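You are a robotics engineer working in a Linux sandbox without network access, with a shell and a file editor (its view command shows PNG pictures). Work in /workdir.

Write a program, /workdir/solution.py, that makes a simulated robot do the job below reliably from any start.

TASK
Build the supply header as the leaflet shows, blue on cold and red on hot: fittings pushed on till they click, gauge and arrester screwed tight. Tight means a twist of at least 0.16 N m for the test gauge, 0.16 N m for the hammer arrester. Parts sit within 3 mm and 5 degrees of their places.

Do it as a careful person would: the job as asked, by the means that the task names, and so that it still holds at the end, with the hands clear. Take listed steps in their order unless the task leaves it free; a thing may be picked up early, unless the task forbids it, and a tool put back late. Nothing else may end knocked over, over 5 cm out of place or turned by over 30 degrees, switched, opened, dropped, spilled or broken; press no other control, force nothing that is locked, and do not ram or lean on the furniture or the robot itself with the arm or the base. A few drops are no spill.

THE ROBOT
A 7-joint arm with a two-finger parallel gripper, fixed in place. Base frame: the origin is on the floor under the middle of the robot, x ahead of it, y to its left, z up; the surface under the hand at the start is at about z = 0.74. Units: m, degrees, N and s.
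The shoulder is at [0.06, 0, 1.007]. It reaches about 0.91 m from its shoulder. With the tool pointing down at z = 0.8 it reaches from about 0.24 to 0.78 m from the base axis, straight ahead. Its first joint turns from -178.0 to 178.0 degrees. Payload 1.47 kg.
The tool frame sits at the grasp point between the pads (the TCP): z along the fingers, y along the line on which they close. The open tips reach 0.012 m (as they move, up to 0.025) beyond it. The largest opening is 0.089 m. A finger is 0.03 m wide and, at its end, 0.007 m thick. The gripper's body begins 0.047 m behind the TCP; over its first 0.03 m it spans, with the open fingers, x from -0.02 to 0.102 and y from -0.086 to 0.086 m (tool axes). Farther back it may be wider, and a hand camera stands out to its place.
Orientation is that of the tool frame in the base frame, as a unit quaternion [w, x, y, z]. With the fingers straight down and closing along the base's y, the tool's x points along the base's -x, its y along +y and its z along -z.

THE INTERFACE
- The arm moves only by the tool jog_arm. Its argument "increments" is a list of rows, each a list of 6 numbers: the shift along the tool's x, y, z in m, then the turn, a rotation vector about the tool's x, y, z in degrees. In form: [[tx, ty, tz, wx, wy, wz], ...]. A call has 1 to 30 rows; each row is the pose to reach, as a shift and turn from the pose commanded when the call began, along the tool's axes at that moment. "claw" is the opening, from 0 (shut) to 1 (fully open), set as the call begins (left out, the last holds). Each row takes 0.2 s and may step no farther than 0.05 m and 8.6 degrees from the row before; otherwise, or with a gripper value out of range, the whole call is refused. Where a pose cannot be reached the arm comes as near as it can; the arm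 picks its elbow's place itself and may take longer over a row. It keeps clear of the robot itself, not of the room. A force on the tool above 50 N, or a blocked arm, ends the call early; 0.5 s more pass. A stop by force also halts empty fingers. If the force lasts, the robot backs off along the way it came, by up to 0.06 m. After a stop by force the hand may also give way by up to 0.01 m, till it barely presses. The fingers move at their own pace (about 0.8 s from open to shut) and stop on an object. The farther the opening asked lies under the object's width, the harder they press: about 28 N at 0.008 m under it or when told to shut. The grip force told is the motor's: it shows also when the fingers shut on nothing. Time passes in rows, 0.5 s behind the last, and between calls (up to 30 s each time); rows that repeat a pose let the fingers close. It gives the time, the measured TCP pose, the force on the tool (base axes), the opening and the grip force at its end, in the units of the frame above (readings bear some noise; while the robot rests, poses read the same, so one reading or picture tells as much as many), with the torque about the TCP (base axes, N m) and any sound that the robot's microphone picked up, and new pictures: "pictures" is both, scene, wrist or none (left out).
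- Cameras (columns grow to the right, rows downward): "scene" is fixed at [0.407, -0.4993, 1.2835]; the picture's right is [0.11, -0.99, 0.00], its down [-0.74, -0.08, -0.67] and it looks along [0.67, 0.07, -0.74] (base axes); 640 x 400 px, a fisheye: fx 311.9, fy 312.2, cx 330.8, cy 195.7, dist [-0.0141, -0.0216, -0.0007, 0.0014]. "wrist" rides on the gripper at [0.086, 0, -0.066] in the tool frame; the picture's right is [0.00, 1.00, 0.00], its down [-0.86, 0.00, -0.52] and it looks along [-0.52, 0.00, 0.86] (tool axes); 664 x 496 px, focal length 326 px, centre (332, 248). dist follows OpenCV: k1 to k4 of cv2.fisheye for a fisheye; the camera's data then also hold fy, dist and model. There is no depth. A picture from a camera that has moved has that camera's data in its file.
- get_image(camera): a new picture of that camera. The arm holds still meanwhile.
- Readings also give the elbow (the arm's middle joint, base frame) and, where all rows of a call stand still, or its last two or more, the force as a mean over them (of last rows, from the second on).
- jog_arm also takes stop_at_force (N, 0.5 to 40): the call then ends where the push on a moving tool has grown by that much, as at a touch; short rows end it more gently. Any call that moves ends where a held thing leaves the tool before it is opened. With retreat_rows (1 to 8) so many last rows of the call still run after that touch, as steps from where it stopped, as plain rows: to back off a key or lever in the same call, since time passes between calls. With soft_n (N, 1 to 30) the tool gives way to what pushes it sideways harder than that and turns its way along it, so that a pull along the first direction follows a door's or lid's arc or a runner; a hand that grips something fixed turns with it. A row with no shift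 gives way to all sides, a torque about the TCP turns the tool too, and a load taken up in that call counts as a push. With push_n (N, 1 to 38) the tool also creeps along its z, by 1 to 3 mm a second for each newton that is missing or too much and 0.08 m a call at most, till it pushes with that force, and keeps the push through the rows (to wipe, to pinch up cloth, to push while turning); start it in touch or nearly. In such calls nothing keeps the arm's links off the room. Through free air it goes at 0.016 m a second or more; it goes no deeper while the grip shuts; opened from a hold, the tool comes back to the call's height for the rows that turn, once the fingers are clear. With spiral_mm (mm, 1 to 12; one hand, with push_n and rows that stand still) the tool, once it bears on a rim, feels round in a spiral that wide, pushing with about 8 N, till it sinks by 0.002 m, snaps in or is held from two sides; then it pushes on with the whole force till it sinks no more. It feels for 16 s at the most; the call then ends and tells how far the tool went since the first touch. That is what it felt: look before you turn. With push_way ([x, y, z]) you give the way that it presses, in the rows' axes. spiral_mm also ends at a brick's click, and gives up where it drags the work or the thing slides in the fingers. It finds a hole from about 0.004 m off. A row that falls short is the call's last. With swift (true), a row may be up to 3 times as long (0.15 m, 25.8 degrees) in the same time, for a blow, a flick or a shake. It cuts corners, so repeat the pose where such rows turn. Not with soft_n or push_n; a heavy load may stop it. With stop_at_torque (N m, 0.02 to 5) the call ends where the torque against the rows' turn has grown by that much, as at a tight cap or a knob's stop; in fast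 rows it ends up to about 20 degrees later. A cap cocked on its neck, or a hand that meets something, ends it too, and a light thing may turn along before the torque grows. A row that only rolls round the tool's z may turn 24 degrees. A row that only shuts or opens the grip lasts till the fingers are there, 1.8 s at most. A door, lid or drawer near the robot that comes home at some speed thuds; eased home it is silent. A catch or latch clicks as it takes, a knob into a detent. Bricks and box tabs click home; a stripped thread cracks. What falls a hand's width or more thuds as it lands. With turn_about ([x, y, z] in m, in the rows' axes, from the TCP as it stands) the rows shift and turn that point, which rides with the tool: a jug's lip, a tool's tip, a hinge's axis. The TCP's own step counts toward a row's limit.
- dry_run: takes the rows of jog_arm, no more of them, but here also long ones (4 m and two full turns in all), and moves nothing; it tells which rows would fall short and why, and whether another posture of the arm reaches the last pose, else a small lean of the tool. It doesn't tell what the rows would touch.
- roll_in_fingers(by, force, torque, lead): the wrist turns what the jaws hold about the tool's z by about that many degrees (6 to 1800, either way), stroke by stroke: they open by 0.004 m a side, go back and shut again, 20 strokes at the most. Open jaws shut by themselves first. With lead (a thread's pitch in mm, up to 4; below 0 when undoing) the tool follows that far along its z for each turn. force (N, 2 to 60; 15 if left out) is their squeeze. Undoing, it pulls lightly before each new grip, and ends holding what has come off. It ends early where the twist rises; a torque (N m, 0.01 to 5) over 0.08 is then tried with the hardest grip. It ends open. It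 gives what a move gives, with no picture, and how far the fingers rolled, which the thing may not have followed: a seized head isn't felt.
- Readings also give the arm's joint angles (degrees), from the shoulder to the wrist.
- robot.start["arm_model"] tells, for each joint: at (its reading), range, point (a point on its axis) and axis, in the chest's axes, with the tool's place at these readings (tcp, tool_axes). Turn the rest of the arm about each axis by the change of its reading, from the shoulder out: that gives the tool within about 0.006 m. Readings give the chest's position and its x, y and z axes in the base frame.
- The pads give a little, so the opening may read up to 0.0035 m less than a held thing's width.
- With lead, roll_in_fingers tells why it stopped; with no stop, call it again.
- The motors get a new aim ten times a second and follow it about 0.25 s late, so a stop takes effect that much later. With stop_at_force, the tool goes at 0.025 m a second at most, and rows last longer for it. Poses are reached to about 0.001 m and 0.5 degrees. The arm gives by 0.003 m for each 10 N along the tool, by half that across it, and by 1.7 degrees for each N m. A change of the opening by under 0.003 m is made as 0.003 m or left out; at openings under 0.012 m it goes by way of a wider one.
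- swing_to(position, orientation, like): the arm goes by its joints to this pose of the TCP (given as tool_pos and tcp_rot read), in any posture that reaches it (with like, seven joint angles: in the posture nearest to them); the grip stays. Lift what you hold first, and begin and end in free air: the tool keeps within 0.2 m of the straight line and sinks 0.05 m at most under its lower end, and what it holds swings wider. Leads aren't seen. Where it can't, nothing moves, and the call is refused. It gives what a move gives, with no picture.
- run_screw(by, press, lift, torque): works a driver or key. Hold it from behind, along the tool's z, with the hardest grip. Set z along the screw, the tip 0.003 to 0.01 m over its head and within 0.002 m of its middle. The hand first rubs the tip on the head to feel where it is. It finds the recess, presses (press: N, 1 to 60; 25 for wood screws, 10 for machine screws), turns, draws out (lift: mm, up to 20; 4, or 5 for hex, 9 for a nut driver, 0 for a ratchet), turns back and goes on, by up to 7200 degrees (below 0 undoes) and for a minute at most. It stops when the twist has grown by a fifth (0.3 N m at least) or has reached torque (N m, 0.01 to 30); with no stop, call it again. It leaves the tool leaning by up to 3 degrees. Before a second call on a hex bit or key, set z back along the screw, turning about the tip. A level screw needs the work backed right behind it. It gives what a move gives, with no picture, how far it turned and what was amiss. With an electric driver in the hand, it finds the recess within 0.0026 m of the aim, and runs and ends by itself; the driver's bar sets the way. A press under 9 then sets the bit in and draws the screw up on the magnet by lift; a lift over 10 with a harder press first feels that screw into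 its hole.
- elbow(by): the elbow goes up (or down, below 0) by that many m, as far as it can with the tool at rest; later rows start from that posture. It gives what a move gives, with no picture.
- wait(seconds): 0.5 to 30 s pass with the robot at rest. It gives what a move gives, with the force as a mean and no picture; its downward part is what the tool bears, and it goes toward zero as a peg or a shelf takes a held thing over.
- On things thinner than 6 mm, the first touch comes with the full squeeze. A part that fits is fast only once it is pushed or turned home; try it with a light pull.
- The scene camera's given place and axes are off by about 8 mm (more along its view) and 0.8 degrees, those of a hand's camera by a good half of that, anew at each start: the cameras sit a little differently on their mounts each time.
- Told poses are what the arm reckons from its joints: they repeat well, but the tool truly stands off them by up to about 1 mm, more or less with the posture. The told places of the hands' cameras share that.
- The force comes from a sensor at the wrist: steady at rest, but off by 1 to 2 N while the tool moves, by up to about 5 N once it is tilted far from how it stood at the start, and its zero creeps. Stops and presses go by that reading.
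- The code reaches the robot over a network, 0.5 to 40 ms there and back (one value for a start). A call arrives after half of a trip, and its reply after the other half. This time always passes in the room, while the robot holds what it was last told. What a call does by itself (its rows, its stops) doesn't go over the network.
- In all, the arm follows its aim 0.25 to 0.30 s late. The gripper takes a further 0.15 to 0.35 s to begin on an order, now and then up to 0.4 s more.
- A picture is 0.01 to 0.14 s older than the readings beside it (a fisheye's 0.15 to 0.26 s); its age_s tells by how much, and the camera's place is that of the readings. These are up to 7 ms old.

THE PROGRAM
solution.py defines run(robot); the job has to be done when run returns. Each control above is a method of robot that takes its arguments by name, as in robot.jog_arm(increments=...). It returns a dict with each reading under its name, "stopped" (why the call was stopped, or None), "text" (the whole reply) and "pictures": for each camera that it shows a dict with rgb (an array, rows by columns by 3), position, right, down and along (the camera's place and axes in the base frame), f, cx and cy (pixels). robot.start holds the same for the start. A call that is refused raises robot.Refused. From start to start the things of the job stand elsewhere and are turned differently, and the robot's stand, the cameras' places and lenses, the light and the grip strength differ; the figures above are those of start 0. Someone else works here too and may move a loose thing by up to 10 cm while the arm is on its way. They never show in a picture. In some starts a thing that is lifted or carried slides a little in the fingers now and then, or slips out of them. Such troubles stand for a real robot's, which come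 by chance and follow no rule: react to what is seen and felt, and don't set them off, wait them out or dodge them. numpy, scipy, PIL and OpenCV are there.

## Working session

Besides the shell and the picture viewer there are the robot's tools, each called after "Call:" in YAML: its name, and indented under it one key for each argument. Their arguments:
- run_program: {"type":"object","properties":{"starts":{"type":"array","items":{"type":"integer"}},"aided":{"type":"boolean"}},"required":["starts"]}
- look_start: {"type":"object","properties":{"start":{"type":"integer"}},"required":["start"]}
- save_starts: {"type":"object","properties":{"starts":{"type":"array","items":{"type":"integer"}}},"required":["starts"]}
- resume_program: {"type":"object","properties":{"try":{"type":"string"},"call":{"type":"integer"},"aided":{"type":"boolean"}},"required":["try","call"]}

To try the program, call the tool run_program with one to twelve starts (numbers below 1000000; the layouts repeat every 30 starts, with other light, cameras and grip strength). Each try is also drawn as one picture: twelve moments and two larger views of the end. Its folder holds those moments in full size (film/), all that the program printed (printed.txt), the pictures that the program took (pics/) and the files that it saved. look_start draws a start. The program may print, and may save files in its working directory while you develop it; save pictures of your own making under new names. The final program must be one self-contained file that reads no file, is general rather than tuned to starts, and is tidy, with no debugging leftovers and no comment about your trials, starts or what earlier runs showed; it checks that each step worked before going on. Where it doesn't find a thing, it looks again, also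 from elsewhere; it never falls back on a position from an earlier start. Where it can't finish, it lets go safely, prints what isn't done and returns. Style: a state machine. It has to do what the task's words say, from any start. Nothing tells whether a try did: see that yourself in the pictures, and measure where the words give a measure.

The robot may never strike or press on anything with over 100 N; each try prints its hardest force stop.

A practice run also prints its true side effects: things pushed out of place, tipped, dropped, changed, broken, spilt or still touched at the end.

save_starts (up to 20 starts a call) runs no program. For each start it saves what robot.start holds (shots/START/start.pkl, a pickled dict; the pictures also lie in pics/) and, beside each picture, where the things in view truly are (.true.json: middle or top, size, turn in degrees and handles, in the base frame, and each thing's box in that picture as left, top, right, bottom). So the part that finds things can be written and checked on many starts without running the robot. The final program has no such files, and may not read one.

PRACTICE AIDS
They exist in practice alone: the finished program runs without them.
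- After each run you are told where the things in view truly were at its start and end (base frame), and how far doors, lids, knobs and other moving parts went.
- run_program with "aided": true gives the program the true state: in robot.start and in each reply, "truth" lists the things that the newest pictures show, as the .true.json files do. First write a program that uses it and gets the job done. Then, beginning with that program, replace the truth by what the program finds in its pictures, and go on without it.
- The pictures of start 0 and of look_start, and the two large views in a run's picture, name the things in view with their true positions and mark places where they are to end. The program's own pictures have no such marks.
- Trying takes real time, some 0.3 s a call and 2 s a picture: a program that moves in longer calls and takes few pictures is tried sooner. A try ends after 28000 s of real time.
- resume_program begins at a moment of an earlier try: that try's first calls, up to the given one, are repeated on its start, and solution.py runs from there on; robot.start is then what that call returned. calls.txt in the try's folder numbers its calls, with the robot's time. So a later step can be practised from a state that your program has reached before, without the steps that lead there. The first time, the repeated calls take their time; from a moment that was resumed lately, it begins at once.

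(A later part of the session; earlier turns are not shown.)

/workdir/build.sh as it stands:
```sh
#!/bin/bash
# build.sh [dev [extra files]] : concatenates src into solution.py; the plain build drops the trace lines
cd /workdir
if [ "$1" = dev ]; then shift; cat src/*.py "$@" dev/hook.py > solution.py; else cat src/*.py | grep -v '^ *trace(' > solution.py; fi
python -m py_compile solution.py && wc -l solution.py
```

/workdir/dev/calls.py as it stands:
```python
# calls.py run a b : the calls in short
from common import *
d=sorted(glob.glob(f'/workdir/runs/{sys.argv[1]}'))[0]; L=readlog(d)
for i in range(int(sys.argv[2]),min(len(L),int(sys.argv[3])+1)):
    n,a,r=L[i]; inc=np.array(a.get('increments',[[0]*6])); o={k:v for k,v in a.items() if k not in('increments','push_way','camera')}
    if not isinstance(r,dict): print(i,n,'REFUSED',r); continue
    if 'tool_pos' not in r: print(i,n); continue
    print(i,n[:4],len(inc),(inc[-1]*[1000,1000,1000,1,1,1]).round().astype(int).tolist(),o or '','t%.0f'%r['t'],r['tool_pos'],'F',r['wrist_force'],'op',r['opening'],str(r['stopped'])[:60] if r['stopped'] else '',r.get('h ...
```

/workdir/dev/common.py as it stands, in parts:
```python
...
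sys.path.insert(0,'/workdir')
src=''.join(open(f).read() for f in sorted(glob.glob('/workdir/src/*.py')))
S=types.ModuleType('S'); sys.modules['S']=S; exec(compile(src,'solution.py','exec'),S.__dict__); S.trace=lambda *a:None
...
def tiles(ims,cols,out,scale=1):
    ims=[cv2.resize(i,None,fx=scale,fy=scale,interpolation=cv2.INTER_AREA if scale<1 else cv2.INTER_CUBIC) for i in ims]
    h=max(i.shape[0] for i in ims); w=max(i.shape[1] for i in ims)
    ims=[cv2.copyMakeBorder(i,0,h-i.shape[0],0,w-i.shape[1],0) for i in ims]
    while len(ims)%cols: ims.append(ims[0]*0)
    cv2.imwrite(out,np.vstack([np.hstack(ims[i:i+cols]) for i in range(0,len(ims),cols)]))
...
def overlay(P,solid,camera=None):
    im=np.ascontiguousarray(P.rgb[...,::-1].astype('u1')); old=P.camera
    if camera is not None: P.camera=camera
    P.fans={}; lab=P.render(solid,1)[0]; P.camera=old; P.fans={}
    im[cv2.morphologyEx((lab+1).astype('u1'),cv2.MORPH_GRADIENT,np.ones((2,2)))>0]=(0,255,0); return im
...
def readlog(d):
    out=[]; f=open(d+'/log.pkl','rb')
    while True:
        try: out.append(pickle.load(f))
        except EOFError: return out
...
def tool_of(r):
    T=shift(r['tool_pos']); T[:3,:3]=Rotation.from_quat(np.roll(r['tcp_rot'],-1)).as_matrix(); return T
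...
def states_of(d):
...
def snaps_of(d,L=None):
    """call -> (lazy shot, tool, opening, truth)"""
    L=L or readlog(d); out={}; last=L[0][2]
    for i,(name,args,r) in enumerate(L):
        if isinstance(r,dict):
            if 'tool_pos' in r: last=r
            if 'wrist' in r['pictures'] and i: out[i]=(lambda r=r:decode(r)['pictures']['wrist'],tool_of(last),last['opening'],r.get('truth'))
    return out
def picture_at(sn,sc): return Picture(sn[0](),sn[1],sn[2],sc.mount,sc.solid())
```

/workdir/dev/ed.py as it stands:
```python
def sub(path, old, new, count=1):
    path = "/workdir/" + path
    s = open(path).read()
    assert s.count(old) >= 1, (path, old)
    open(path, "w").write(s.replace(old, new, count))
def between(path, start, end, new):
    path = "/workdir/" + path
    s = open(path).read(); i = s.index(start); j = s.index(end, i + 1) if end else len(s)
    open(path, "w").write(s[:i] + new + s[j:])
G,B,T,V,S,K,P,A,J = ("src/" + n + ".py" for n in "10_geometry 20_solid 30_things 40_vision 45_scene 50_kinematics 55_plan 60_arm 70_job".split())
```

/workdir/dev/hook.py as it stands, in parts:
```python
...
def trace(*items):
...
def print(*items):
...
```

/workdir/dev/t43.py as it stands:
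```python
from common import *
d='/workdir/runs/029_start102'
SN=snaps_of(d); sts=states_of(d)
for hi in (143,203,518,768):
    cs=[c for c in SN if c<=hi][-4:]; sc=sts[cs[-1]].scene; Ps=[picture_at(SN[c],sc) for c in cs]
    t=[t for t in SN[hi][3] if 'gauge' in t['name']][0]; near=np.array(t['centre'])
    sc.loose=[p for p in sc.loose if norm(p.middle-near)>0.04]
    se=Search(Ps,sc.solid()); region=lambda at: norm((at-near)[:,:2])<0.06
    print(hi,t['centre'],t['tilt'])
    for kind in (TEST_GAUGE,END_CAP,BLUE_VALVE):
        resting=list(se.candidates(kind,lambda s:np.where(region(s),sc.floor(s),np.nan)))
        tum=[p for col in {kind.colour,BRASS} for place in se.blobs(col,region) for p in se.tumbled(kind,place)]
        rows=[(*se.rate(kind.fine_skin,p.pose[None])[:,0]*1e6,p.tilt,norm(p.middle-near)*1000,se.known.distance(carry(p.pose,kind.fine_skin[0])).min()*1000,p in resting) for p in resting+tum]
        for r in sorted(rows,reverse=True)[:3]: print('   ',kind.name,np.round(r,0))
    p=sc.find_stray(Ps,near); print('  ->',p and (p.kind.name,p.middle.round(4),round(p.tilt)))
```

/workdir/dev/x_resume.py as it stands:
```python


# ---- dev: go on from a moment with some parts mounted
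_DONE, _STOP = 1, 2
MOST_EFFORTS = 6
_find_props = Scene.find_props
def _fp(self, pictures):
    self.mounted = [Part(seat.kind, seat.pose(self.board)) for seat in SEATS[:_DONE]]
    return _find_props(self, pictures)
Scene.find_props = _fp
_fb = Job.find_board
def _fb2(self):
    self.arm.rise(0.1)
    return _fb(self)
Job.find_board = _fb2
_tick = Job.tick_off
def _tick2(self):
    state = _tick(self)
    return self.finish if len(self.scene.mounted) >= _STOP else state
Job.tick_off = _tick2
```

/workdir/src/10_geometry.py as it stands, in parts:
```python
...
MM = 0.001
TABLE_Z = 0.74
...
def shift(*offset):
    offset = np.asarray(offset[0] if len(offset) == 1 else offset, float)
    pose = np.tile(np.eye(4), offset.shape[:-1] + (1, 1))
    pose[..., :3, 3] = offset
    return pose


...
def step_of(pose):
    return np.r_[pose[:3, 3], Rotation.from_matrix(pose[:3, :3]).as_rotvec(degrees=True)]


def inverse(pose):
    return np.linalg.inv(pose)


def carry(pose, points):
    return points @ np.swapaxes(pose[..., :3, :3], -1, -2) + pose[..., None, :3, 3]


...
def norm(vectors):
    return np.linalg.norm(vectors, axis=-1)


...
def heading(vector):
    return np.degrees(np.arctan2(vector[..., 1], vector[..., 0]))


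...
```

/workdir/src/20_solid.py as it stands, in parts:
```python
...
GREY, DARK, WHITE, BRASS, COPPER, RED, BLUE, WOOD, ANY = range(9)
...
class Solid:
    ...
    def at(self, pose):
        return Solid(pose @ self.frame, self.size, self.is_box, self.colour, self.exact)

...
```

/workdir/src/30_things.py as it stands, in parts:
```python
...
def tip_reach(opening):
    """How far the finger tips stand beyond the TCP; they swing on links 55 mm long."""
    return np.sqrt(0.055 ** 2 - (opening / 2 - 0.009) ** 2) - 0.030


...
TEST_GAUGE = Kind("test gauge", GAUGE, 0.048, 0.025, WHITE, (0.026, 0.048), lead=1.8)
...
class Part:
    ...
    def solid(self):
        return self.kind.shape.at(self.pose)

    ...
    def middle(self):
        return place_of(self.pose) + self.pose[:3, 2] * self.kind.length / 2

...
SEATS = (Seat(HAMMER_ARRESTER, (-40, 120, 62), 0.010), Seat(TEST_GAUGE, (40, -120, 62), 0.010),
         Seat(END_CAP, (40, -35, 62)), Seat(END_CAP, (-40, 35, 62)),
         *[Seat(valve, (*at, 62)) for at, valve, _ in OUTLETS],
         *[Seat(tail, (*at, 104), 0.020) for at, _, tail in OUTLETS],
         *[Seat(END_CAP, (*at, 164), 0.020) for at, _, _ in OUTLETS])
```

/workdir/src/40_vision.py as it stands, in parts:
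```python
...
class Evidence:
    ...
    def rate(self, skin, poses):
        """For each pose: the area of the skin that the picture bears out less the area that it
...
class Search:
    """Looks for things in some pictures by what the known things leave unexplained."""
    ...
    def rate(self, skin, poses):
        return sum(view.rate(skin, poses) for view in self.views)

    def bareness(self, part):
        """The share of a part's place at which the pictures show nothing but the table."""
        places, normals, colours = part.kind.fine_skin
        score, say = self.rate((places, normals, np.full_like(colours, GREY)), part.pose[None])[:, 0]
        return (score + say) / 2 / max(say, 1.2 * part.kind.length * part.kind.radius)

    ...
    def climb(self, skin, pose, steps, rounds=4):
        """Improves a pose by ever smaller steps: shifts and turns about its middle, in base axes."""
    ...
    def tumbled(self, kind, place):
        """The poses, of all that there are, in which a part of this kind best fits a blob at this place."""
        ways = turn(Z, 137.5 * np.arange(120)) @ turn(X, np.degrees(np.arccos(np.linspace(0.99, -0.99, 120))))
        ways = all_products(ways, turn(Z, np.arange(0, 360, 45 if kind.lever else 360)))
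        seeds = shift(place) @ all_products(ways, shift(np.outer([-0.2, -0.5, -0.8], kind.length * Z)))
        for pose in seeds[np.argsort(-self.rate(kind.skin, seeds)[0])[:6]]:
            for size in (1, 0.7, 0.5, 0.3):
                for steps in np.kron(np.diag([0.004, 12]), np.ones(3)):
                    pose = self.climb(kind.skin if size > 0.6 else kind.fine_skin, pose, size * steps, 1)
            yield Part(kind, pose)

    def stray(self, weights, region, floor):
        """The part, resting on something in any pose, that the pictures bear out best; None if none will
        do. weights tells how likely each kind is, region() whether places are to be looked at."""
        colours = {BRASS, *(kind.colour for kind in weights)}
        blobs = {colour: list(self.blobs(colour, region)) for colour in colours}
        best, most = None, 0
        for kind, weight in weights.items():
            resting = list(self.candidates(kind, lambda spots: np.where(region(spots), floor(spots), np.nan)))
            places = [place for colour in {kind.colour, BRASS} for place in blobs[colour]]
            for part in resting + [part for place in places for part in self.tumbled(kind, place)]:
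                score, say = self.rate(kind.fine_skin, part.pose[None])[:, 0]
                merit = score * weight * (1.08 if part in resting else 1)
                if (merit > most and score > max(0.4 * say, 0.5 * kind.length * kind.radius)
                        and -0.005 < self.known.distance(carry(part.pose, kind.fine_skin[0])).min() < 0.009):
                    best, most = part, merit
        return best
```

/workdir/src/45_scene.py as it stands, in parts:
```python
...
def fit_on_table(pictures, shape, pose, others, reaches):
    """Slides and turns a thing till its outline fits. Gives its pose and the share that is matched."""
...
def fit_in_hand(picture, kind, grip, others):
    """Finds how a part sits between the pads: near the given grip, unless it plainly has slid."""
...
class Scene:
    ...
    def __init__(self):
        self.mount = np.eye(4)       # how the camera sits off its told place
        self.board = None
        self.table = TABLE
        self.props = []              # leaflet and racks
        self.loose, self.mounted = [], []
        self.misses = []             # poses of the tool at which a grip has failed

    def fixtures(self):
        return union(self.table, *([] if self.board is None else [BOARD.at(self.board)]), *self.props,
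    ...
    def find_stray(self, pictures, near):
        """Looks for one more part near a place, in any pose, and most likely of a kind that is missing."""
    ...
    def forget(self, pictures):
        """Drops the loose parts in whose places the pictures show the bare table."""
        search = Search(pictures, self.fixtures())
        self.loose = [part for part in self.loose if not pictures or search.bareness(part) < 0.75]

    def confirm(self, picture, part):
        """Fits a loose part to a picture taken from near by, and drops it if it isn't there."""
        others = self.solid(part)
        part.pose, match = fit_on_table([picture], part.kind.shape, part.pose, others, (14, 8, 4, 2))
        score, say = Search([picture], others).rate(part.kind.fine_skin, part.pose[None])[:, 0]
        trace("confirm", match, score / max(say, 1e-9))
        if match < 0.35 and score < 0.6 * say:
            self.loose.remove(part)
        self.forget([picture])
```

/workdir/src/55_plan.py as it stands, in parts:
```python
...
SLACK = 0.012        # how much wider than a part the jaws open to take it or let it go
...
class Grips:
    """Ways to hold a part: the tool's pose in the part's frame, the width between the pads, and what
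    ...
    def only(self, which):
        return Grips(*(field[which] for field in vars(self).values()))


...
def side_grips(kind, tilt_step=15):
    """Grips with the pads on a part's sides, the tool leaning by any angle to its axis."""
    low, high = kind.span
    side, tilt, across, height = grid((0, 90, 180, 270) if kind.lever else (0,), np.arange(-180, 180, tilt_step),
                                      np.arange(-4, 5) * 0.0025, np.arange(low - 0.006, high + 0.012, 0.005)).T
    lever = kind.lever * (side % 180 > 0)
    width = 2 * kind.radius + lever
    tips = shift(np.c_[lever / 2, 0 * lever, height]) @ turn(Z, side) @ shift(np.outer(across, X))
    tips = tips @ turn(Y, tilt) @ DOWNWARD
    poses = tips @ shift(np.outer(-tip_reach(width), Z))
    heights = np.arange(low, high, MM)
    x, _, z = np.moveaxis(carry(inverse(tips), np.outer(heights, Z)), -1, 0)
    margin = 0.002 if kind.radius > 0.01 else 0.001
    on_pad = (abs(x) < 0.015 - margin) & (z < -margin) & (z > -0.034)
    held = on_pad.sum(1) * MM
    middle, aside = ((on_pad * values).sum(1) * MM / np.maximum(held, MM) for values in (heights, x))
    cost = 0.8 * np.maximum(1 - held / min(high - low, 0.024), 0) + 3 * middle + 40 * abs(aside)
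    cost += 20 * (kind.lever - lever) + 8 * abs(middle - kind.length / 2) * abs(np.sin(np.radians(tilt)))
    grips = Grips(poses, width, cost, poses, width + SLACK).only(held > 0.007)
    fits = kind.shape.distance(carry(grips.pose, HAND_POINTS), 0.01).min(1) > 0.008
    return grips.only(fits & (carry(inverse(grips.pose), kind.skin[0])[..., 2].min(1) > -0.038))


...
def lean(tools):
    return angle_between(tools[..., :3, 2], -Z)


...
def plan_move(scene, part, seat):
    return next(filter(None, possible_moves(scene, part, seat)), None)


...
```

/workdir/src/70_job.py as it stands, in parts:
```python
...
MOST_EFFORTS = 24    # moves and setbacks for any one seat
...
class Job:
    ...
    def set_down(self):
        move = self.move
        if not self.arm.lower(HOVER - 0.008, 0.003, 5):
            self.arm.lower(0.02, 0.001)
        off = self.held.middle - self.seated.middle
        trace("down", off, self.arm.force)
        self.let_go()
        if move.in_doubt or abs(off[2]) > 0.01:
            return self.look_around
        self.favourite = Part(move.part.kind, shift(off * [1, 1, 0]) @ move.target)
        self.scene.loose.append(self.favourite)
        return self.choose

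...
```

```bash
cd /workdir/dev; export OMP_NUM_THREADS=1 OPENBLAS_NUM_THREADS=1; python - <<'EOF'
from ed import *
sub(V,'''                    pose = self.climb(kind.skin if size > 0.6 else kind.fine_skin, pose, size * steps, 1)
''','''                    pose = self.climb(kind.skin if size > 0.6 else kind.fine_skin, pose, size * steps, 1)
                    pose = shift(0, 0, max(TABLE_Z - carry(pose, kind.fine_skin[0])[:, 2].min(), 0)) @ pose
''')
sub(J,"if move.in_doubt or abs(off[2]) > 0.01:","if move.in_doubt or abs(off[2]) > 0.01 or self.efforts > MOST_EFFORTS // 3:")
EOF
python t43.py; head -30 t15.py t16.py t17.py t18.py t19.py t20.py t21.py t22.py t23.py | cut -c1-200 | grep -A4 "==>"
```

```text
143 [0.329, 0.549, 0.764] 180
    test gauge [2658. 5116.  176.    3.    2.    0.]
    test gauge [2295. 5028.  163.    6.    0.    0.]
    test gauge [2289. 5049.  168.    5.    1.    0.]
    end cap [ 986. 1679.    8.   12.   20.    0.]
    end cap [ 980. 1658.    6.   13.   22.    0.]
    end cap [ 964. 1648.    2.   14.   23.    0.]
    blue valve [-925. 4103.  167.   29.   20.    0.]
    blue valve [-933. 4070.  170.   28.   20.    0.]
    blue valve [-948. 4218.  166.   30.   22.    0.]
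  -> ('test gauge', array([0.3301, 0.5492, 0.7637]), 180)
203 [0.332, 0.549, 0.765] 93
    test gauge [2757. 4429.  103.    4.    0.    0.]
    test gauge [2747. 4271.   99.    3.    0.    0.]
    test gauge [2722. 4373.  101.    3.    0.    0.]
    end cap [ 873. 1732.   14.   11.    9.    0.]
    end cap [ 870. 1704.   15.   11.    7.    0.]
    end cap [ 867. 1709.   14.   11.    8.    0.]
    blue valve [-809. 4022.  169.   24.   12.    0.]
    blue valve [-836. 4051.  172.   24.   12.    0.]
    blue valve [-891. 4037.    8.   23.   12.    0.]
  -> ('test gauge', array([0.3325, 0.5492, 0.7647]), 90)
518 [0.332, 0.549, 0.765] 93
    test gauge [3055. 4548.  101.    3.    0.    0.]
    test gauge [2990. 4471.  100.    3.    0.    0.]
    test gauge [2954. 4486.  102.    3.    0.    0.]
    end cap [ 886. 1682.   15.   10.    9.    0.]
    end cap [ 854. 1689.    9.   12.   13.    0.]
    end cap [ 851. 1882.   84.   10.   10.    0.]
    blue valve [-220.  220.   31.  144.   40.    0.]
    blue valve [-286.  349.   25.  140.   40.    0.]
    blue valve [-306.  405.   20.  147.   40.    0.]
  -> ('test gauge', array([0.333 , 0.5492, 0.7647]), 90)
768 [0.478, 0.681, 0.764] 180
    test gauge [3297. 5695.  176.    1.    0.    0.]
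    test gauge [3027. 5315.  169.    4.    1.    0.]
    test gauge [3014. 5370.  172.    4.    1.    0.]
    end cap [1015. 1720.   18.   10.   17.    0.]
    end cap [1013. 1701.   18.   10.   18.    0.]
    end cap [1007. 1703.   18.   11.   18.    0.]
    blue valve [-246. 3481.   30.   29.   20.    0.]
    blue valve [-246. 3466.   33.   31.   22.    0.]
    blue valve [-279. 3412.   28.   30.   21.    0.]
  -> ('test gauge', array([0.479 , 0.6811, 0.7637]), 180)
==> t15.py <==
import sys; sys.argv=['',1,0]
from t14 import *
rng=np.random.default_rng(0)
for seed,t in ((1,34),(1,49),(2,22),(2,23)):
--
==> t16.py <==
import sys; sys.argv=['',1,0]
from t14 import *
for seed,t in ((1,49),(2,22)):
    n,i,sc,p,_,_=make(np.random.default_rng([seed,t])); solid=sc.solid(p); print(seed,t,p.kind.name,p.tilt,p.middle)
--
==> t17.py <==
from common import *
for d in sorted(glob.glob(f'/workdir/runs/{sys.argv[1]}_*')):
    A=readlog(d); L=[r for n,a,r in A if isinstance(r,dict) and 'tool_pos' in r]
    q=np.array([r['joint angles'] for r in L]); T=np.array([tool_of(r) for r in L]); s=solve(T); dev=abs(q-s)[:,:6].max(1)
--
==> t18.py <==
# in-hand fits on logged pictures
from common import *
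out=[]; S.trace=lambda *a:out.append(f'{a[1]:.2f} {(a[2]*[1000,1000,1000,1,1,1]).round().astype(int).tolist()}')
for d in sorted(glob.glob(f'/workdir/runs/{sys.argv[1]}')):
--
==> t19.py <==
from common import *
ims=[]
for r,i in (('32',516),('32',591),('54',737),('56',286)):
    d=f'/workdir/runs/020_start{r}'; SN=snaps_of(d); st=states_of(d)[i]; p=picture_at(SN[i],st.scene); k=st.move.part.kind
--
==> t20.py <==
# planner on logged states: t20.py run:call (state at the first picture after call; the part found last)
import sys; A=sys.argv[1:]; sys.argv=['',1,0]
from t14 import *
for a in A:
--
==> t21.py <==
from common import *
ST=states_of('/workdir/runs/020_start40'); st=ST[min([i for i in ST if i>648] or [max(ST)])]; sc=st.scene; p=sc.loose[-1]; solid=sc.solid(p)
print(carry(inverse(sc.board),p.middle[None]),(inverse(sc.board)@p.pose)[:3,2])
cv2.imwrite('/workdir/tmp/a.png',topview(sc.solid(),p.middle,0.3,450))
--
==> t22.py <==
from common import *
S.trace=lambda *a: a[0]=='ring' and print(a)
for r,call,at in (('020_start30',698,[0.857,0.084,0.748]),('020_start40',648,[0.708,0.228,0.748]),('020_start37',1099,[0.723,0.086,0.748]),('020_start42',454,None)):
    d=f'/workdir/runs/{r}'; SN=snaps_of(d); ST=states_of(d); ids=[i for i in SN if i<=call][-4:]; sc=ST[ids[-1]].scene
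--
==> t23.py <==
# t23.py run call... : the pictures
from common import *
d=f'/workdir/runs/{sys.argv[1]}'; SN=snaps_of(d); ims=[]
for c in sys.argv[2:]:
```

```bash
cd /workdir/dev; export OMP_NUM_THREADS=1 OPENBLAS_NUM_THREADS=1; python - <<'EOF'
from ed import *
sub(V,'''                merit = score * weight * (1.08 if part in resting else 1)
                if (merit > most and score > max(0.4 * say, 0.5 * kind.length * kind.radius)
                        and -0.005 < self.known''','''                merit, sunk = (1.08 * score * weight, 0.009) if part in resting else (score * weight, 0.005)
                if (merit > most and score > max(0.4 * say, 0.5 * kind.length * kind.radius)
                        and -sunk < self.known''')
EOF
python calls.py 029_start102 719 730 | cut -c1-220
cat > t44.py <<'EOF'
from common import *
d='/workdir/runs/029_start102'
SN=snaps_of(d); sts=states_of(d); S.trace=lambda *a:print('   ',*a)
for hi,near in ((692,[0.7,-0.16,0.785]),(807,[0.7,-0.11,0.785])):
    cs=[c for c in SN if c<=hi][-4:]; sc=sts[cs[-1]].scene; Ps=[picture_at(SN[c],sc) for c in cs]
    p=sc.find_stray(Ps,np.array(near)); print('  ->',p and (p.kind.name,p.middle.round(4),round(p.tilt)))
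ims=[]
for c in (151,720):
    st=sts[c]; sc=st.scene; p=picture_at(SN[c],sc); part=[q for q in sc.loose if q.kind is TEST_GAUGE][0]; sc.confirm(p,part); print(part.middle,[t['centre'] for t in SN[c][3] if 'gauge' in t['name']])
    ims.append(overlay(p,part.solid))
st=sts[161]; p=picture_at(SN[161],st.scene); g=fit_in_hand(p,TEST_GAUGE,st.grip,st.scene.solid()); ims.append(overlay(p,TEST_GAUGE.shape.at(p.tool@inverse(g))))
tiles(ims,3,'/workdir/tmp/a.png',0.7)
EOF
python t44.py
```

```text
719 jog_ 1 [0, 0, 0, 0, 0, 0] {'claw': 0.6966292134831461} t1768 [0.3383, 0.5503, 0.8496] F [-0.3, 0.5, 0.0] op 0.0624   
720 get_image
721 jog_ 5 [43, 0, 12, 1, -30, 0]  t1770 [0.3814, 0.552, 0.8368] F [-0.1, 0.0, -0.4] op 0.0624   
722 jog_ 18 [0, 0, 69, 0, 0, 0] {'stop_at_force': 7} t1774 [0.3459, 0.551, 0.7767] F [-0.2, 0.0, -0.2] op 0.0624   
723 jog_ 1 [0, 1, 0, 0, 0, 0]  t1775 [0.3464, 0.5503, 0.777] F [-0.2, 0.1, -0.1] op 0.0624   
724 jog_ 1 [0, 0, 0, 0, 0, 0]  t1776 [0.3466, 0.5503, 0.7771] F [-0.2, 0.0, -0.1] op 0.0624   
725 jog_ 1 [0, 0, 0, 0, 0, 0] {'claw': 0.0} t1778 [0.3466, 0.5503, 0.7771] F [-0.1, 0.1, 0.0] op 0.0493   
726 jog_ 4 [-13, 0, -22, 0, 0, 0]  t1779 [0.3462, 0.5499, 0.8018] F [-0.1, 0.0, -1.5] op 0.0493   
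727 jog_ 2 [-33, 24, -27, 0, 0, 0]  t1780 [0.3343, 0.5257, 0.8427] F [-0.3, 0.2, -1.1] op 0.0493   
728 jog_ 20 [-52, -13, -76, 20, 77, -76]  t1785 [0.3254, 0.5387, 0.9344] F [-0.7, 0.6, -0.1] op 0.0349 stopped in row 20: the held thing left the tool; the command thud 
729 wait 1 [0, 0, 0, 0, 0, 0] {'seconds': 2} t1787 [0.3255, 0.5387, 0.9344] F [-0.3, 0.3, 0.2] op 0.0   
730 jog_ 7 [0, 0, -70, 0, 0, 0]  t1789 [0.3094, 0.4796, 0.9692] F [-0.2, 0.7, 0.3] op 0.0   
    free [-0.0004 -0.0003 -0.0011 -0.0658  0.0361  0.0086] [ 0.7003 -0.1597  0.7839] 0.07503299265313401
    ring 0.92005724 0.08596778
  -> ('red tail', array([ 0.7003, -0.1597,  0.7839]), 0)
    free [-0.0003 -0.     -0.0013 -0.1807  0.1804  0.0336] [ 0.7003 -0.1099  0.7837] 0.25540320881740786
    ring 0.9735751 0.07508713
  -> ('red tail', array([ 0.7003, -0.1099,  0.7837]), 0)
    confirm 0.38372093023255816 0.6647439482617288
[0.3297 0.5485 0.7637] [[0.329, 0.549, 0.764]]
    confirm 0.6304347826086957 -0.020678776418235126
[0.3342 0.5498 0.7647] [[0.332, 0.549, 0.765]]
    fits 0.28448275862068967 [-0.0001  0.0001 -0.0006  0.     -0.768   0.    ]
    fits 0.2962962962962963 [-0.0144  0.      0.0087 -0.     29.5598 -0.    ]
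```

View /workdir/tmp/a.png

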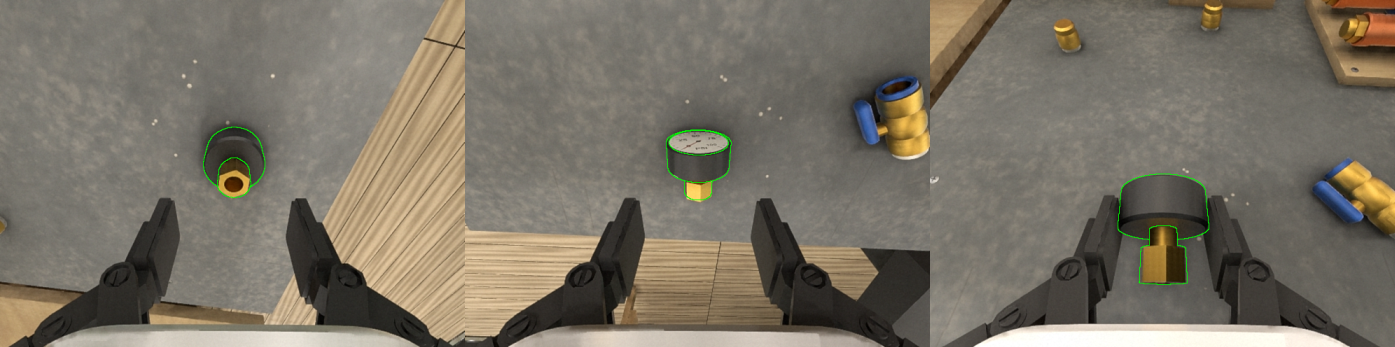

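```bash
cd /workdir/dev; export OMP_NUM_THREADS=1 OPENBLAS_NUM_THREADS=1; python - <<'EOF'
from ed import *
sub(V,'''        """The share of a part's place at which the pictures show nothing but the table."""
        places, normals, colours = part.kind.fine_skin
''','''        """The share of a part's place, its dark sides apart, at which the pictures show nothing but the table."""
        places, normals, colours = (values[part.kind.fine_skin[2] != DARK] for values in part.kind.fine_skin)
''')
sub(S,'''        self.misses = []             # poses of the tool at which a grip has failed
''','''        self.misses = []             # poses of the tool at which a grip has failed
        self.doubts = []             # places at which a look from near by didn't bear out a part
''')
between(S,'    def confirm(self',None,'''    def confirm(self, picture, part):
        """Fits a loose part to a picture taken from near by. If it doesn't show well it is dropped,
        unless that has happened before and it was found in the same place again."""
        others = self.solid(part)
        pose, match = fit_on_table([picture], part.kind.shape, part.pose, others, (14, 8, 4, 2))
        score, say = Search([picture], others).rate(part.kind.fine_skin, pose[None])[:, 0]
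        trace("confirm", match, score / max(say, 1e-9))
        if match > 0.35 or score > 0.6 * say:
            part.pose = pose
        elif all(norm(part.middle - place) > 0.008 for place in self.doubts):
            self.doubts.append(part.middle)
            self.loose.remove(part)
        self.forget([picture])


''')
EOF
cd ..; sed -i 's/^MOST_EFFORTS = 6/MOST_EFFORTS = 12/' dev/x_resume.py; ./build.sh dev dev/x_resume.py
```

```text
1981 solution.py
```

Call:
resume_program:
  try: "027_start102"
  call: 294
  aided: true

```text
start 102: the program ran to its end; ended at 1474 s after 471 calls; force stops 0; side effects: none; picture: runs/030_start102/film.png
truly, at the start (base frame, m): blue shut-off valve middle [0.435, 0.183, 0.751], turned 121.0 degrees; blue pipe tail middle [0.7, 0.54, 0.785], turned -90.0 degrees; brass end cap middle [0.567, 0.681, 0.754], turned -152.0 degrees; blue shut-off valve middle [0.376, 0.397, 0.751], turned 128.0 degrees; blue pipe tail middle [0.7, 0.49, 0.785], turned -90.0 degrees; brass end cap middle [0.625, 0.506, 0.754], turned 2.0 degrees; brass end cap middle [0.766, 0.373, 0.754], turned 174.0 degrees; test gauge middle [0.457, 0.528, 0.764], turned -6.0 degrees; red shut-off valve middle [0.522, -0.197, 0.751], turned 146.0 degrees; red pipe tail middle [0.7, -0.16, 0.785], turned -90.0 degrees; brass end cap middle [0.711, 0.283, 0.754], turned 68.0 degrees; red shut-off valve middle [0.82, -0.078, 0.751], turned -54.0 degrees; red pipe tail middle [0.7, -0.11, 0.785], turned -90.0 degrees; brass end cap middle [0.586, -0.011, 0.754], turned 65.0 degrees; brass end cap middle [0.767, 0.035, 0.754], turned -77.0 degrees; hammer arrester middle [0.432, -0.051, 0.754], turned -130.0 degrees
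truly, at the end (base frame, m): blue shut-off valve middle [0.435, 0.183, 0.751], turned 121.0 degrees; blue pipe tail middle [0.7, 0.54, 0.785], turned -90.0 degrees; brass end cap middle [0.567, 0.681, 0.754], turned -152.0 degrees; blue shut-off valve middle [0.376, 0.397, 0.751], turned 128.0 degrees; blue pipe tail middle [0.7, 0.49, 0.785], turned -90.0 degrees; brass end cap middle [0.625, 0.506, 0.754], turned 2.0 degrees; brass end cap middle [0.766, 0.373, 0.754], turned 174.0 degrees; test gauge middle [0.65, 0.07, 0.826], turned -24.0 degrees; red shut-off valve middle [0.522, -0.197, 0.751], turned 146.0 degrees; red pipe tail middle [0.7, -0.16, 0.785], turned -90.0 degrees; brass end cap middle [0.43, 0.31, 0.754], turned 112.0 degrees; red shut-off valve middle [0.82, -0.078, 0.751], turned -54.0 degrees; red pipe tail middle [0.7, -0.11, 0.785], turned -90.0 degrees; brass end cap middle [0.586, -0.011, 0.754], turned 65.0 degrees; brass end cap middle [0.767, 0.035, 0.754], turned -77.0 degrees; hammer arrester middle [0.57, 0.31, 0.853], turned -141.0 degrees
not mounted: end cap, end cap, blue valve, blue valve, red valve, red valve, blue tail, blue tail, red tail, red tail, end cap, end cap, end cap, end cap
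```

```bash
cd /workdir; cat runs/030_start102/trace.txt | cut -c1-200; cp tmp/solution_final_a.py solution.py
```

```text
[44] ## found 14 parts
[62] around ['test gauge']
[100] free [0.3, 0.2, -3.2, 8.4, 1.6, -0.0] [0.3, 0.5, 0.8] 174.83
[100] inspect test gauge [0.3, 0.5, 0.8] 138.58 4 ('test gauge', array([0.3296, 0.5484, 0.7637]), 180)
[100] around []
[108] confirm 0.25 0.65
[108] see test gauge [0.6, -1.5, -0.3, -0.0, -0.0, -0.0] shift 12.0mm
[113] grip 49.3mm 50.0mm 29.68 [-0.2, 0.0, -0.1]
[120] fits 0.29 [-0.3, 0.2, -0.5, 0.0, -0.9, 0.0]
[120] fits 0.29 [-14.5, 0.1, 9.0, -0.0, 29.9, -0.0]
[124] down [0.3, -0.1, 1.5] [-0.2, -0.2, 0.7]
[162] free [-0.9, -0.6, -2.2, 0.6, -6.5, -0.9] [0.3, 0.6, 0.8] 94.82
[162] inspect test gauge [0.3, 0.6, 0.8] 100.38 4 ('test gauge', array([0.3324, 0.5511, 0.7647]), 90)
[162] around []
[170] confirm 0.52 -76.8mm
[170] see test gauge [1.2, 0.2, -0.7, 0.7, 0.4, 1.2] shift 12.0mm
[175] grip 49.3mm 50.0mm 32.96 [-0.1, -0.3, 0.1]
[176] ## stopped in row 4: the held thing left the tool; the commanded pose is now the measured one
[214] free [-0.3, -0.4, -1.6, 0.4, 0.7, -1.0] [0.3, 0.6, 0.8] 60.65
[214] inspect test gauge [0.3, 0.6, 0.8] 61.41 4 ('test gauge', array([0.2985, 0.5537, 0.7613]), 61)
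[214] around []
[221] confirm 0.72 0.52
[221] see test gauge [0.9, 0.4, -0.2, -0.1, 0.0, -0.3] shift 12.0mm
[226] grip 49.6mm 50.0mm 15.76 [0.0, 0.2, -0.4]
[229] ## stopped in row 1: the held thing left the tool; the commanded pose is now the measured one
[267] free [2.5, 5.3, -7.6, 18.3, -3.2, -1.3] [0.4, 0.5, 0.8] 174.17
[267] inspect test gauge [0.4, 0.5, 0.8] 177.62 4 ('test gauge', array([0.3533, 0.5275, 0.7637]), 180)
[267] around []
[274] confirm 0.24 0.59
[274] ## the test gauge or a part near it has been moved
[310] free [2.1, 0.7, -3.1, -0.1, 1.3, 0.0] [0.4, 0.5, 0.8] 176.86
[310] inspect test gauge [0.4, 0.5, 0.8] 178.44 4 ('test gauge', array([0.353 , 0.5265, 0.7637]), 180)
[310] around []
[318] confirm 0.32 0.57
[318] see test gauge [0.0, 0.0, 0.0, -0.0, -0.0, 0.0] shift 12.0mm
[323] grip 49.6mm 50.0mm 30.14 [-0.1, -0.2, -0.1]
[330] fits 0.32 [-0.4, 0.0, -0.8, 0.0, -0.9, 0.0]
[330] fits 0.28 [-4.7, -0.2, -0.3, -0.0, 4.2, -0.0]
[334] down [-0.1, 0.9, 1.0] [-0.3, 0.0, 0.8]
[371] free [-0.3, 0.3, -1.5, 0.1, -4.1, -5.0] [0.3, 0.6, 0.8] 94.52
[371] inspect test gauge [0.3, 0.6, 0.8] 96.68 4 ('test gauge', array([0.3321, 0.5547, 0.7647]), 90)
[371] around []
[378] confirm 0.50 49.6mm
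[378] see test gauge [1.5, -0.2, -0.8, 0.2, 0.0, 0.3] shift 12.0mm
[378] ## the test gauge is not as it was
[383] confirm 0.60 -19.3mm
[383] see test gauge [-0.0, 0.3, -0.1, 0.5, 0.3, 0.8] shift 12.0mm
[387] grip 49.3mm 50.0mm 33.30 [0.0, -0.3, 0.2]
[394] fits 0.63 [-0.7, 0.2, 1.9, 0.0, -1.5, -0.0]
[398] down [0.5, 0.6, 1.2] [-0.2, 0.2, 0.5]
[435] free [0.5, 0.6, -1.1, 0.5, -0.3, -1.0] [0.3, 0.6, 0.8] 0.57
[435] inspect test gauge [0.3, 0.6, 0.8] 0.0mm 4 ('test gauge', array([0.3297, 0.5511, 0.764 ]), 0)
[435] around []
[442] confirm 0.64 0.65
[442] see test gauge [-0.1, 0.1, 0.0, -0.0, 0.0, -0.0] mount 12.0mm
[447] grip 49.3mm 50.0mm 0.23 [-0.3, -0.6, 2.2]
[453] fits 0.32 [-1.2, 0.2, 4.8, -0.0, 1.9, -0.0]
[453] fits 0.23 [-7.8, -0.2, 15.7, 0.0, 12.8, 0.0]
[457] touch 12.3mm [1.7, 0.1, -0.5]
[458] ease 8.8mm [0.6, -0.6, 5.8]
[459] spiral 7.0mm [0.4, 0.3, 0.8]
[460] roll 1110.00 None
[461] roll 299.00 the twist at the wrist rose to the torque asked for
[467] top -0.4mm 0.0mm [0.0, 0.2, 0.6]
[468] ## 2: the test gauge is on
[471] ## not mounted: end cap, end cap, blue valve, blue valve, red valve, red valve, blue tail, blue tail, red tail, red tail, end cap, end cap, end cap, end cap
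```

```bash
cd /workdir/dev; export OMP_NUM_THREADS=1 OPENBLAS_NUM_THREADS=1; cat > t45.py <<'EOF'
from common import *
for d,pairs in (('029_start102',((151,154),(720,725))),('030_start102',((108,113),(170,175),(221,226),(318,323),(383,387),(442,447)))):
    d='/workdir/runs/'+d; L=readlog(d); SN=snaps_of(d,L); sts=states_of(d)
    for c,g in pairs:
        t=[t for t in SN[c][3] if 'gauge' in t['name']][0]; T=tool_of(L[g][2]); st=sts[c]; part=st.move.part
        pose=shift(np.array(t['centre'])-part.middle)@part.pose
        ax=carry(inverse(T)@pose,np.outer([0.0264,0.037,0.0475],Z))*1000; ax[:,2]-=tip_reach(0.05)*1000
        print(d[-12:],g,t['tilt'],t['yaw'],round(heading(part.pose[:3,2])+90),'case axis rel. tips (x,y,z):',ax.round(1).tolist(),'F',L[g][2]['grasp_force'],[L[k][2]['opening'] for k in range(g,g+4) if 'opening' in L[k][2]], 'mount',step_of(st.scene.mount).round(4))
EOF
python t45.py; python calls.py 030_start102 171 177 | cut -c1-200; python calls.py 030_start102 222 230 | cut -c1-200
```

```text
029_start102 154 180 -176.0 191 case axis rel. tips (x,y,z): [[-2.7, 0.7, -8.7], [2.6, 0.7, 0.5], [7.9, 0.7, 9.6]] F 28.0 [0.0493, 0.0493, 0.0493, 0.0493] mount [-0.0003  0.003  -0.012  -0.4123 -0.085  -0.1689]
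029_start102 725 93 -87.0 94 case axis rel. tips (x,y,z): [[-4.5, 0.4, -6.0], [4.6, 0.4, -11.3], [13.7, 0.4, -16.6]] F 27.4 [0.0493, 0.0493, 0.0493, 0.0349] mount [-0.0003  0.003  -0.012  -0.4123 -0.085  -0.1689]
030_start102 113 180 -176.0 189 case axis rel. tips (x,y,z): [[-3.7, 0.5, -8.2], [1.5, 0.5, 1.0], [6.7, 0.5, 10.2]] F 27.6 [0.0493, 0.0493, 0.0493, 0.0493] mount [-0.0002  0.0031 -0.0119 -0.4178 -0.0863 -0.1623]
030_start102 175 93 -101.0 94 case axis rel. tips (x,y,z): [[-7.7, -0.5, -2.1], [1.5, -0.8, -7.3], [10.7, -1.1, -12.4]] F 28.0 [0.0493, 0.0358, 0.0, 0.0] mount [-0.0002  0.0031 -0.0119 -0.4178 -0.0863 -0.1623]
030_start102 226 62 -48.0 92 case axis rel. tips (x,y,z): [[-9.2, 0.3, -0.2], [-1.7, 0.4, -7.7], [5.7, 0.4, -15.1]] F 27.7 [0.0496, 0.0496, 0.048, 0.0237] mount [-0.0002  0.0031 -0.0119 -0.4178 -0.0863 -0.1623]
030_start102 323 180 -155.0 241 case axis rel. tips (x,y,z): [[-3.2, 0.4, -8.6], [2.1, 0.4, 0.5], [7.4, 0.4, 9.6]] F 27.3 [0.0496, 0.0496, 0.0496, 0.0496] mount [-0.0002  0.0031 -0.0119 -0.4178 -0.0863 -0.1623]
030_start102 387 93 -89.0 94 case axis rel. tips (x,y,z): [[-11.6, -0.3, 1.4], [-2.5, -0.5, -3.8], [6.7, -0.6, -9.0]] F 27.1 [0.0493, 0.0493, 0.0493, 0.0493] mount [-0.0002  0.0031 -0.0119 -0.4178 -0.0863 -0.1623]
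030_start102 447 0 -3.0 90 case axis rel. tips (x,y,z): [[-0.9, 0.6, -5.3], [-1.0, 0.7, -15.9], [-1.0, 0.7, -26.4]] F 27.3 [0.0493, 0.0493, 0.0493, 0.0493] mount [-0.0002  0.0031 -0.0119 -0.4178 -0.0863 -0.1623]
171 jog_ 5 [44, 1, 11, 1, -29, 1]  t856 [0.3875, 0.5339, 0.8377] F [0.0, -0.1, 0.0] op 0.0624   
172 jog_ 18 [-1, 0, 71, 0, 0, 0] {'stop_at_force': 7} t860 [0.351, 0.5488, 0.7787] F [0.2, -0.3, 0.0] op 0.0624   
173 jog_ 1 [0, 0, 0, 0, 0, 0]  t861 [0.3509, 0.5489, 0.7787] F [0.1, -0.1, 0.1] op 0.0624   
174 jog_ 1 [0, 0, 0, 0, 0, 0]  t862 [0.3517, 0.5477, 0.7784] F [0.0, -0.2, 0.0] op 0.0624   
175 jog_ 1 [0, 0, 0, 0, 0, 0] {'claw': 0.0} t864 [0.3514, 0.5477, 0.7784] F [-0.1, -0.3, 0.1] op 0.0493   
176 jog_ 4 [-12, -7, -21, 0, 0, 0]  t866 [0.352, 0.5477, 0.803] F [-0.2, -0.2, -0.4] op 0.0358 stopped in row 4: the held thing left the tool; the commande  
177 wait 1 [0, 0, 0, 0, 0, 0] {'seconds': 2} t868 [0.3521, 0.5477, 0.8031] F [0.0, -0.1, -0.1] op 0.0   
222 jog_ 3 [23, 1, 3, 0, -15, 0]  t942 [0.3329, 0.5547, 0.8469] F [0.2, 0.0, -0.6] op 0.0621   
223 jog_ 18 [0, 0, 70, 0, 0, 0] {'stop_at_force': 7} t947 [0.3149, 0.5541, 0.7794] F [-0.1, 0.2, -0.1] op 0.0621   
224 jog_ 1 [0, 0, 0, 0, 0, 0]  t947 [0.3141, 0.5537, 0.7792] F [0.1, 0.2, -0.1] op 0.0621   
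225 jog_ 1 [0, 0, 0, 0, 0, 0]  t948 [0.315, 0.5542, 0.7803] F [-0.1, -0.1, -0.4] op 0.0621   
226 jog_ 1 [0, 0, 0, 0, 0, 0] {'claw': 0.0} t950 [0.315, 0.554, 0.7803] F [0.0, 0.2, -0.4] op 0.0496   
227 jog_ 4 [-7, 0, -24, 0, 0, 0]  t952 [0.3146, 0.5537, 0.8053] F [0.0, 0.1, -1.7] op 0.0496   
228 jog_ 2 [-23, 25, -35, 0, 0, 0]  t953 [0.3029, 0.5283, 0.8456] F [0.1, 0.2, -0.3] op 0.048   
229 jog_ 15 [20, -14, -14, 15, 55, -58]  t953 [0.304, 0.5303, 0.8426] F [-0.1, 0.1, -0.5] op 0.0237 stopped in row 1: the held thing left the tool; the commande  
230 wait 1 [0, 0, 0, 0, 0, 0] {'seconds': 2} t956 [0.3039, 0.5303, 0.8425] F [0.0, 0.2, -0.2] op 0.0   
```

```bash
cd /workdir/dev; export OMP_NUM_THREADS=1 OPENBLAS_NUM_THREADS=1; python - <<'EOF'
from ed import *
sub(P,'''    middle, aside = ((on_pad * values).sum(1) * MM / np.maximum(held, MM) for values in (heights, x))
''','''    middle, aside, depth = ((on_pad * values).sum(1) * MM / np.maximum(held, MM) for values in (heights, x, -z))
''')
sub(P,'''    grips = Grips(poses, width, cost, poses, width + SLACK).only(held > 0.007)
''','''    cost += 80 * np.maximum(kind.radius - 0.011 - depth, 0) * (kind.radius > 0.02)
    grips = Grips(poses, width, cost, poses, width + SLACK).only(held > 0.007)
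''')
sub(P,"    cost += 80 * np.maximum(kind.radius - 0.011 - depth, 0) * (kind.radius > 0.02)\n","    cost += 100 * np.maximum(kind.radius - 0.012 - depth, 0)      # a thick part is to sit deep\n")
EOF
cat > t46.py <<'EOF'
from common import *
sts=states_of('/workdir/runs/030_start102')
for c in (108,170,221,383,442):
    sc=sts[c].scene; g=[p for p in sc.loose if p.kind is TEST_GAUGE][0]; out=[]
    for i in range(4):
        m=plan_move(sc,g,SEATS[1]); ax=carry(inverse(m.grip.pose),np.outer([0.0264,0.0475],Z))*1000; ax[:,2]-=tip_reach(0.05)*1000
        new=Part(g.kind,m.target); out.append(f'{g.tilt:.0f}->{new.tilt:.0f} ({lean(m.grip.tool):.0f},{lean(m.target@m.grip.pose):.0f}) {ax[:,[0,2]].round().tolist()}')
        sc.loose.remove(g); g=new; sc.loose.append(g)
        if m.mounts: break
    print(c,*out)
EOF
python t46.py
(python t7.py $(seq 0 14) > ../tmp/t7a.txt 2>&1 &) ; timeout 550 python t7.py $(seq 15 29) > ../tmp/t7b.txt 2>&1; sleep 5; cat ../tmp/t7a.txt ../tmp/t7b.txt | grep -c . ; grep -h "FAIL\|LOOP\|NO[A-Z]\|Error" ../tmp/t7a.txt ../tmp/t7b.txt | cut -c1-300
```

```text
108 180->90 (30,60) [[-2.0, -9.0], [8.0, 10.0]] 90->0 (30,60) [[-4.0, -9.0], [14.0, -20.0]] 0->0 (0,0) [[0.0, -6.0], [0.0, -28.0]]
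170 90->0 (30,60) [[1.0, -12.0], [19.0, -22.0]] 0->0 (0,0) [[0.0, -6.0], [0.0, -28.0]]
221 61->0 (16,45) [[-6.0, -8.0], [9.0, -23.0]] 0->0 (0,0) [[0.0, -6.0], [0.0, -28.0]]
383 90->0 (33,60) [[-6.0, -3.0], [13.0, -13.0]] 0->0 (0,0) [[0.0, -6.0], [0.0, -28.0]]
442 0->0 (0,0) [[0.0, -6.0], [0.0, -28.0]]
28
19 15 A32_30 A30^60 A0>0 G0>0 c15>15 tight c15>15 v30_30 v4e_4 v0_0 v30^60 LOOP v0>0 v15_15 v30^60 v0>0 v30^60 v0>0 t30>30p10 t30>30 t0>0 t0>0 c15>15p10 c0>0 c0>0 c15>15
```

```bash
cd /workdir/dev; export OMP_NUM_THREADS=1 OPENBLAS_NUM_THREADS=1; ls ../tmp/src_final_a; sed -i "s#glob.glob('/workdir/src/\*.py')#glob.glob(__import__('os').environ.get('SRC','/workdir/src')+'/*.py')#" common.py; sleep 20
(SRC=/workdir/tmp/src_final_a python t7.py $(seq 0 14) > ../tmp/t7a_old.txt 2>&1 &) ; SRC=/workdir/tmp/src_final_a timeout 520 python t7.py $(seq 15 29) > ../tmp/t7b_old.txt 2>&1; sleep 20; cd ../tmp; diff <(cat t7a_old.txt t7b_old.txt | cut -d' ' -f1,3-) <(cat t7a.txt t7b.txt | cut -d' ' -f1,3-) | cut -c1-260; cat t7a.txt t7b.txt | cut -d' ' -f2 | tr '\n' ' '
```

```text
10_geometry.py
20_solid.py
30_things.py
40_vision.py
45_scene.py
50_kinematics.py
55_plan.py
60_arm.py
70_job.py
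22c22
< 21 A4_4 A30^60 A0>0 G15^15 G0>0 c0>0 c0>0 v15_15 v12e_12 v30^60 v0>0 v30^60 v0>0 v0_0 v30^60 v0>0 v30^60 v0>0 t15>15 t30>30 t0>0 t0>0 c15>15 c0>0 c0>0 c15>15
---
> 21 A4_4 A30^60 A0>0 G30^30 G0>0 c0>0 c0>0 v15_15 v12e_12 v30^60 v0>0 v30^60 v0>0 v0_0 v30^60 v0>0 v30^60 v0>0 t15>15 t30>30 t0>0 t0>0 c15>15 c0>0 c0>0 c15>15
12 11 20 13 20 26 12 22 18 15 27 24 22 20 35 20 13 11 12 15 11 13 14 18 16 11 21 32 21 21 
```

```bash
cd /workdir/dev; export OMP_NUM_THREADS=1 OPENBLAS_NUM_THREADS=1; (python t4.py $(seq 0 14) > ../tmp/t4a.txt 2>&1 &) ; timeout 550 python t4.py $(seq 15 29) > ../tmp/t4b.txt 2>&1; sleep 15; cat ../tmp/t4a.txt ../tmp/t4b.txt | wc -l; grep -h "MISS\|BAD\|EXTRA\|False\|Error" ../tmp/t4a.txt ../tmp/t4b.txt | cut -c1-250
```

```text
30
```

```bash
cd /workdir/dev; export OMP_NUM_THREADS=1 OPENBLAS_NUM_THREADS=1; (timeout 560 python t14.py 5 110 > ../tmp/t14_new.txt 2>&1 &) ; SRC=/workdir/tmp/src_final_a timeout 560 python t14.py 5 110 > ../tmp/t14_old.txt 2>&1; sleep 10; echo OLD; cat ../tmp/t14_old.txt | cut -c1-330; echo NEW; cat ../tmp/t14_new.txt | cut -c1-330
```

```text
OLD
10 11 14 end cap [-0.007 -0.062  0.025] 90 FAIL
20 17 12 end cap [0.163 0.316 0.013] 90 7_ 15_ 0_ 0_ 0_ LOOP
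46 2 14 end cap [0.153 0.155 0.013] 90 0_ 0_ 0_ 0_ 0_ LOOP
52 13 13 end cap [ 0.179 -0.23   0.013] 90 15_ 0_ 0_ 0_ 0_ LOOP
57 22 15 end cap [-0.013 -0.04   0.026] 0 FAIL
86 12 0 hammer arrester [0.203 0.009 0.015] 90 FAIL
95 9 12 end cap [-0.013  0.107  0.025] 90 FAIL
[(('A', 'free'), [0, 5]), (('A', 'touch'), [1, 7]), (('G', 'free'), [0, 1]), (('G', 'touch'), [0, 3]), (('c', 'free'), [2, 14]), (('c', 'on'), [3, 5]), (('c', 'touch'), [1, 13]), (('t', 'free'), [0, 5]), (('t', 'touch'), [0, 10]), (('v', 'free'), [0, 23]), (('v', 'touch'), [0, 24])]
NEW
10 11 14 end cap [-0.007 -0.062  0.025] 90 FAIL
57 22 15 end cap [-0.013 -0.04   0.026] 0 FAIL
86 12 0 hammer arrester [0.203 0.009 0.015] 90 FAIL
95 9 12 end cap [-0.013  0.107  0.025] 90 FAIL
[(('A', 'free'), [0, 5]), (('A', 'touch'), [1, 7]), (('G', 'free'), [0, 1]), (('G', 'touch'), [0, 3]), (('c', 'free'), [0, 14]), (('c', 'on'), [3, 5]), (('c', 'touch'), [0, 13]), (('t', 'free'), [0, 5]), (('t', 'touch'), [0, 10]), (('v', 'free'), [0, 23]), (('v', 'touch'), [0, 24])]
```

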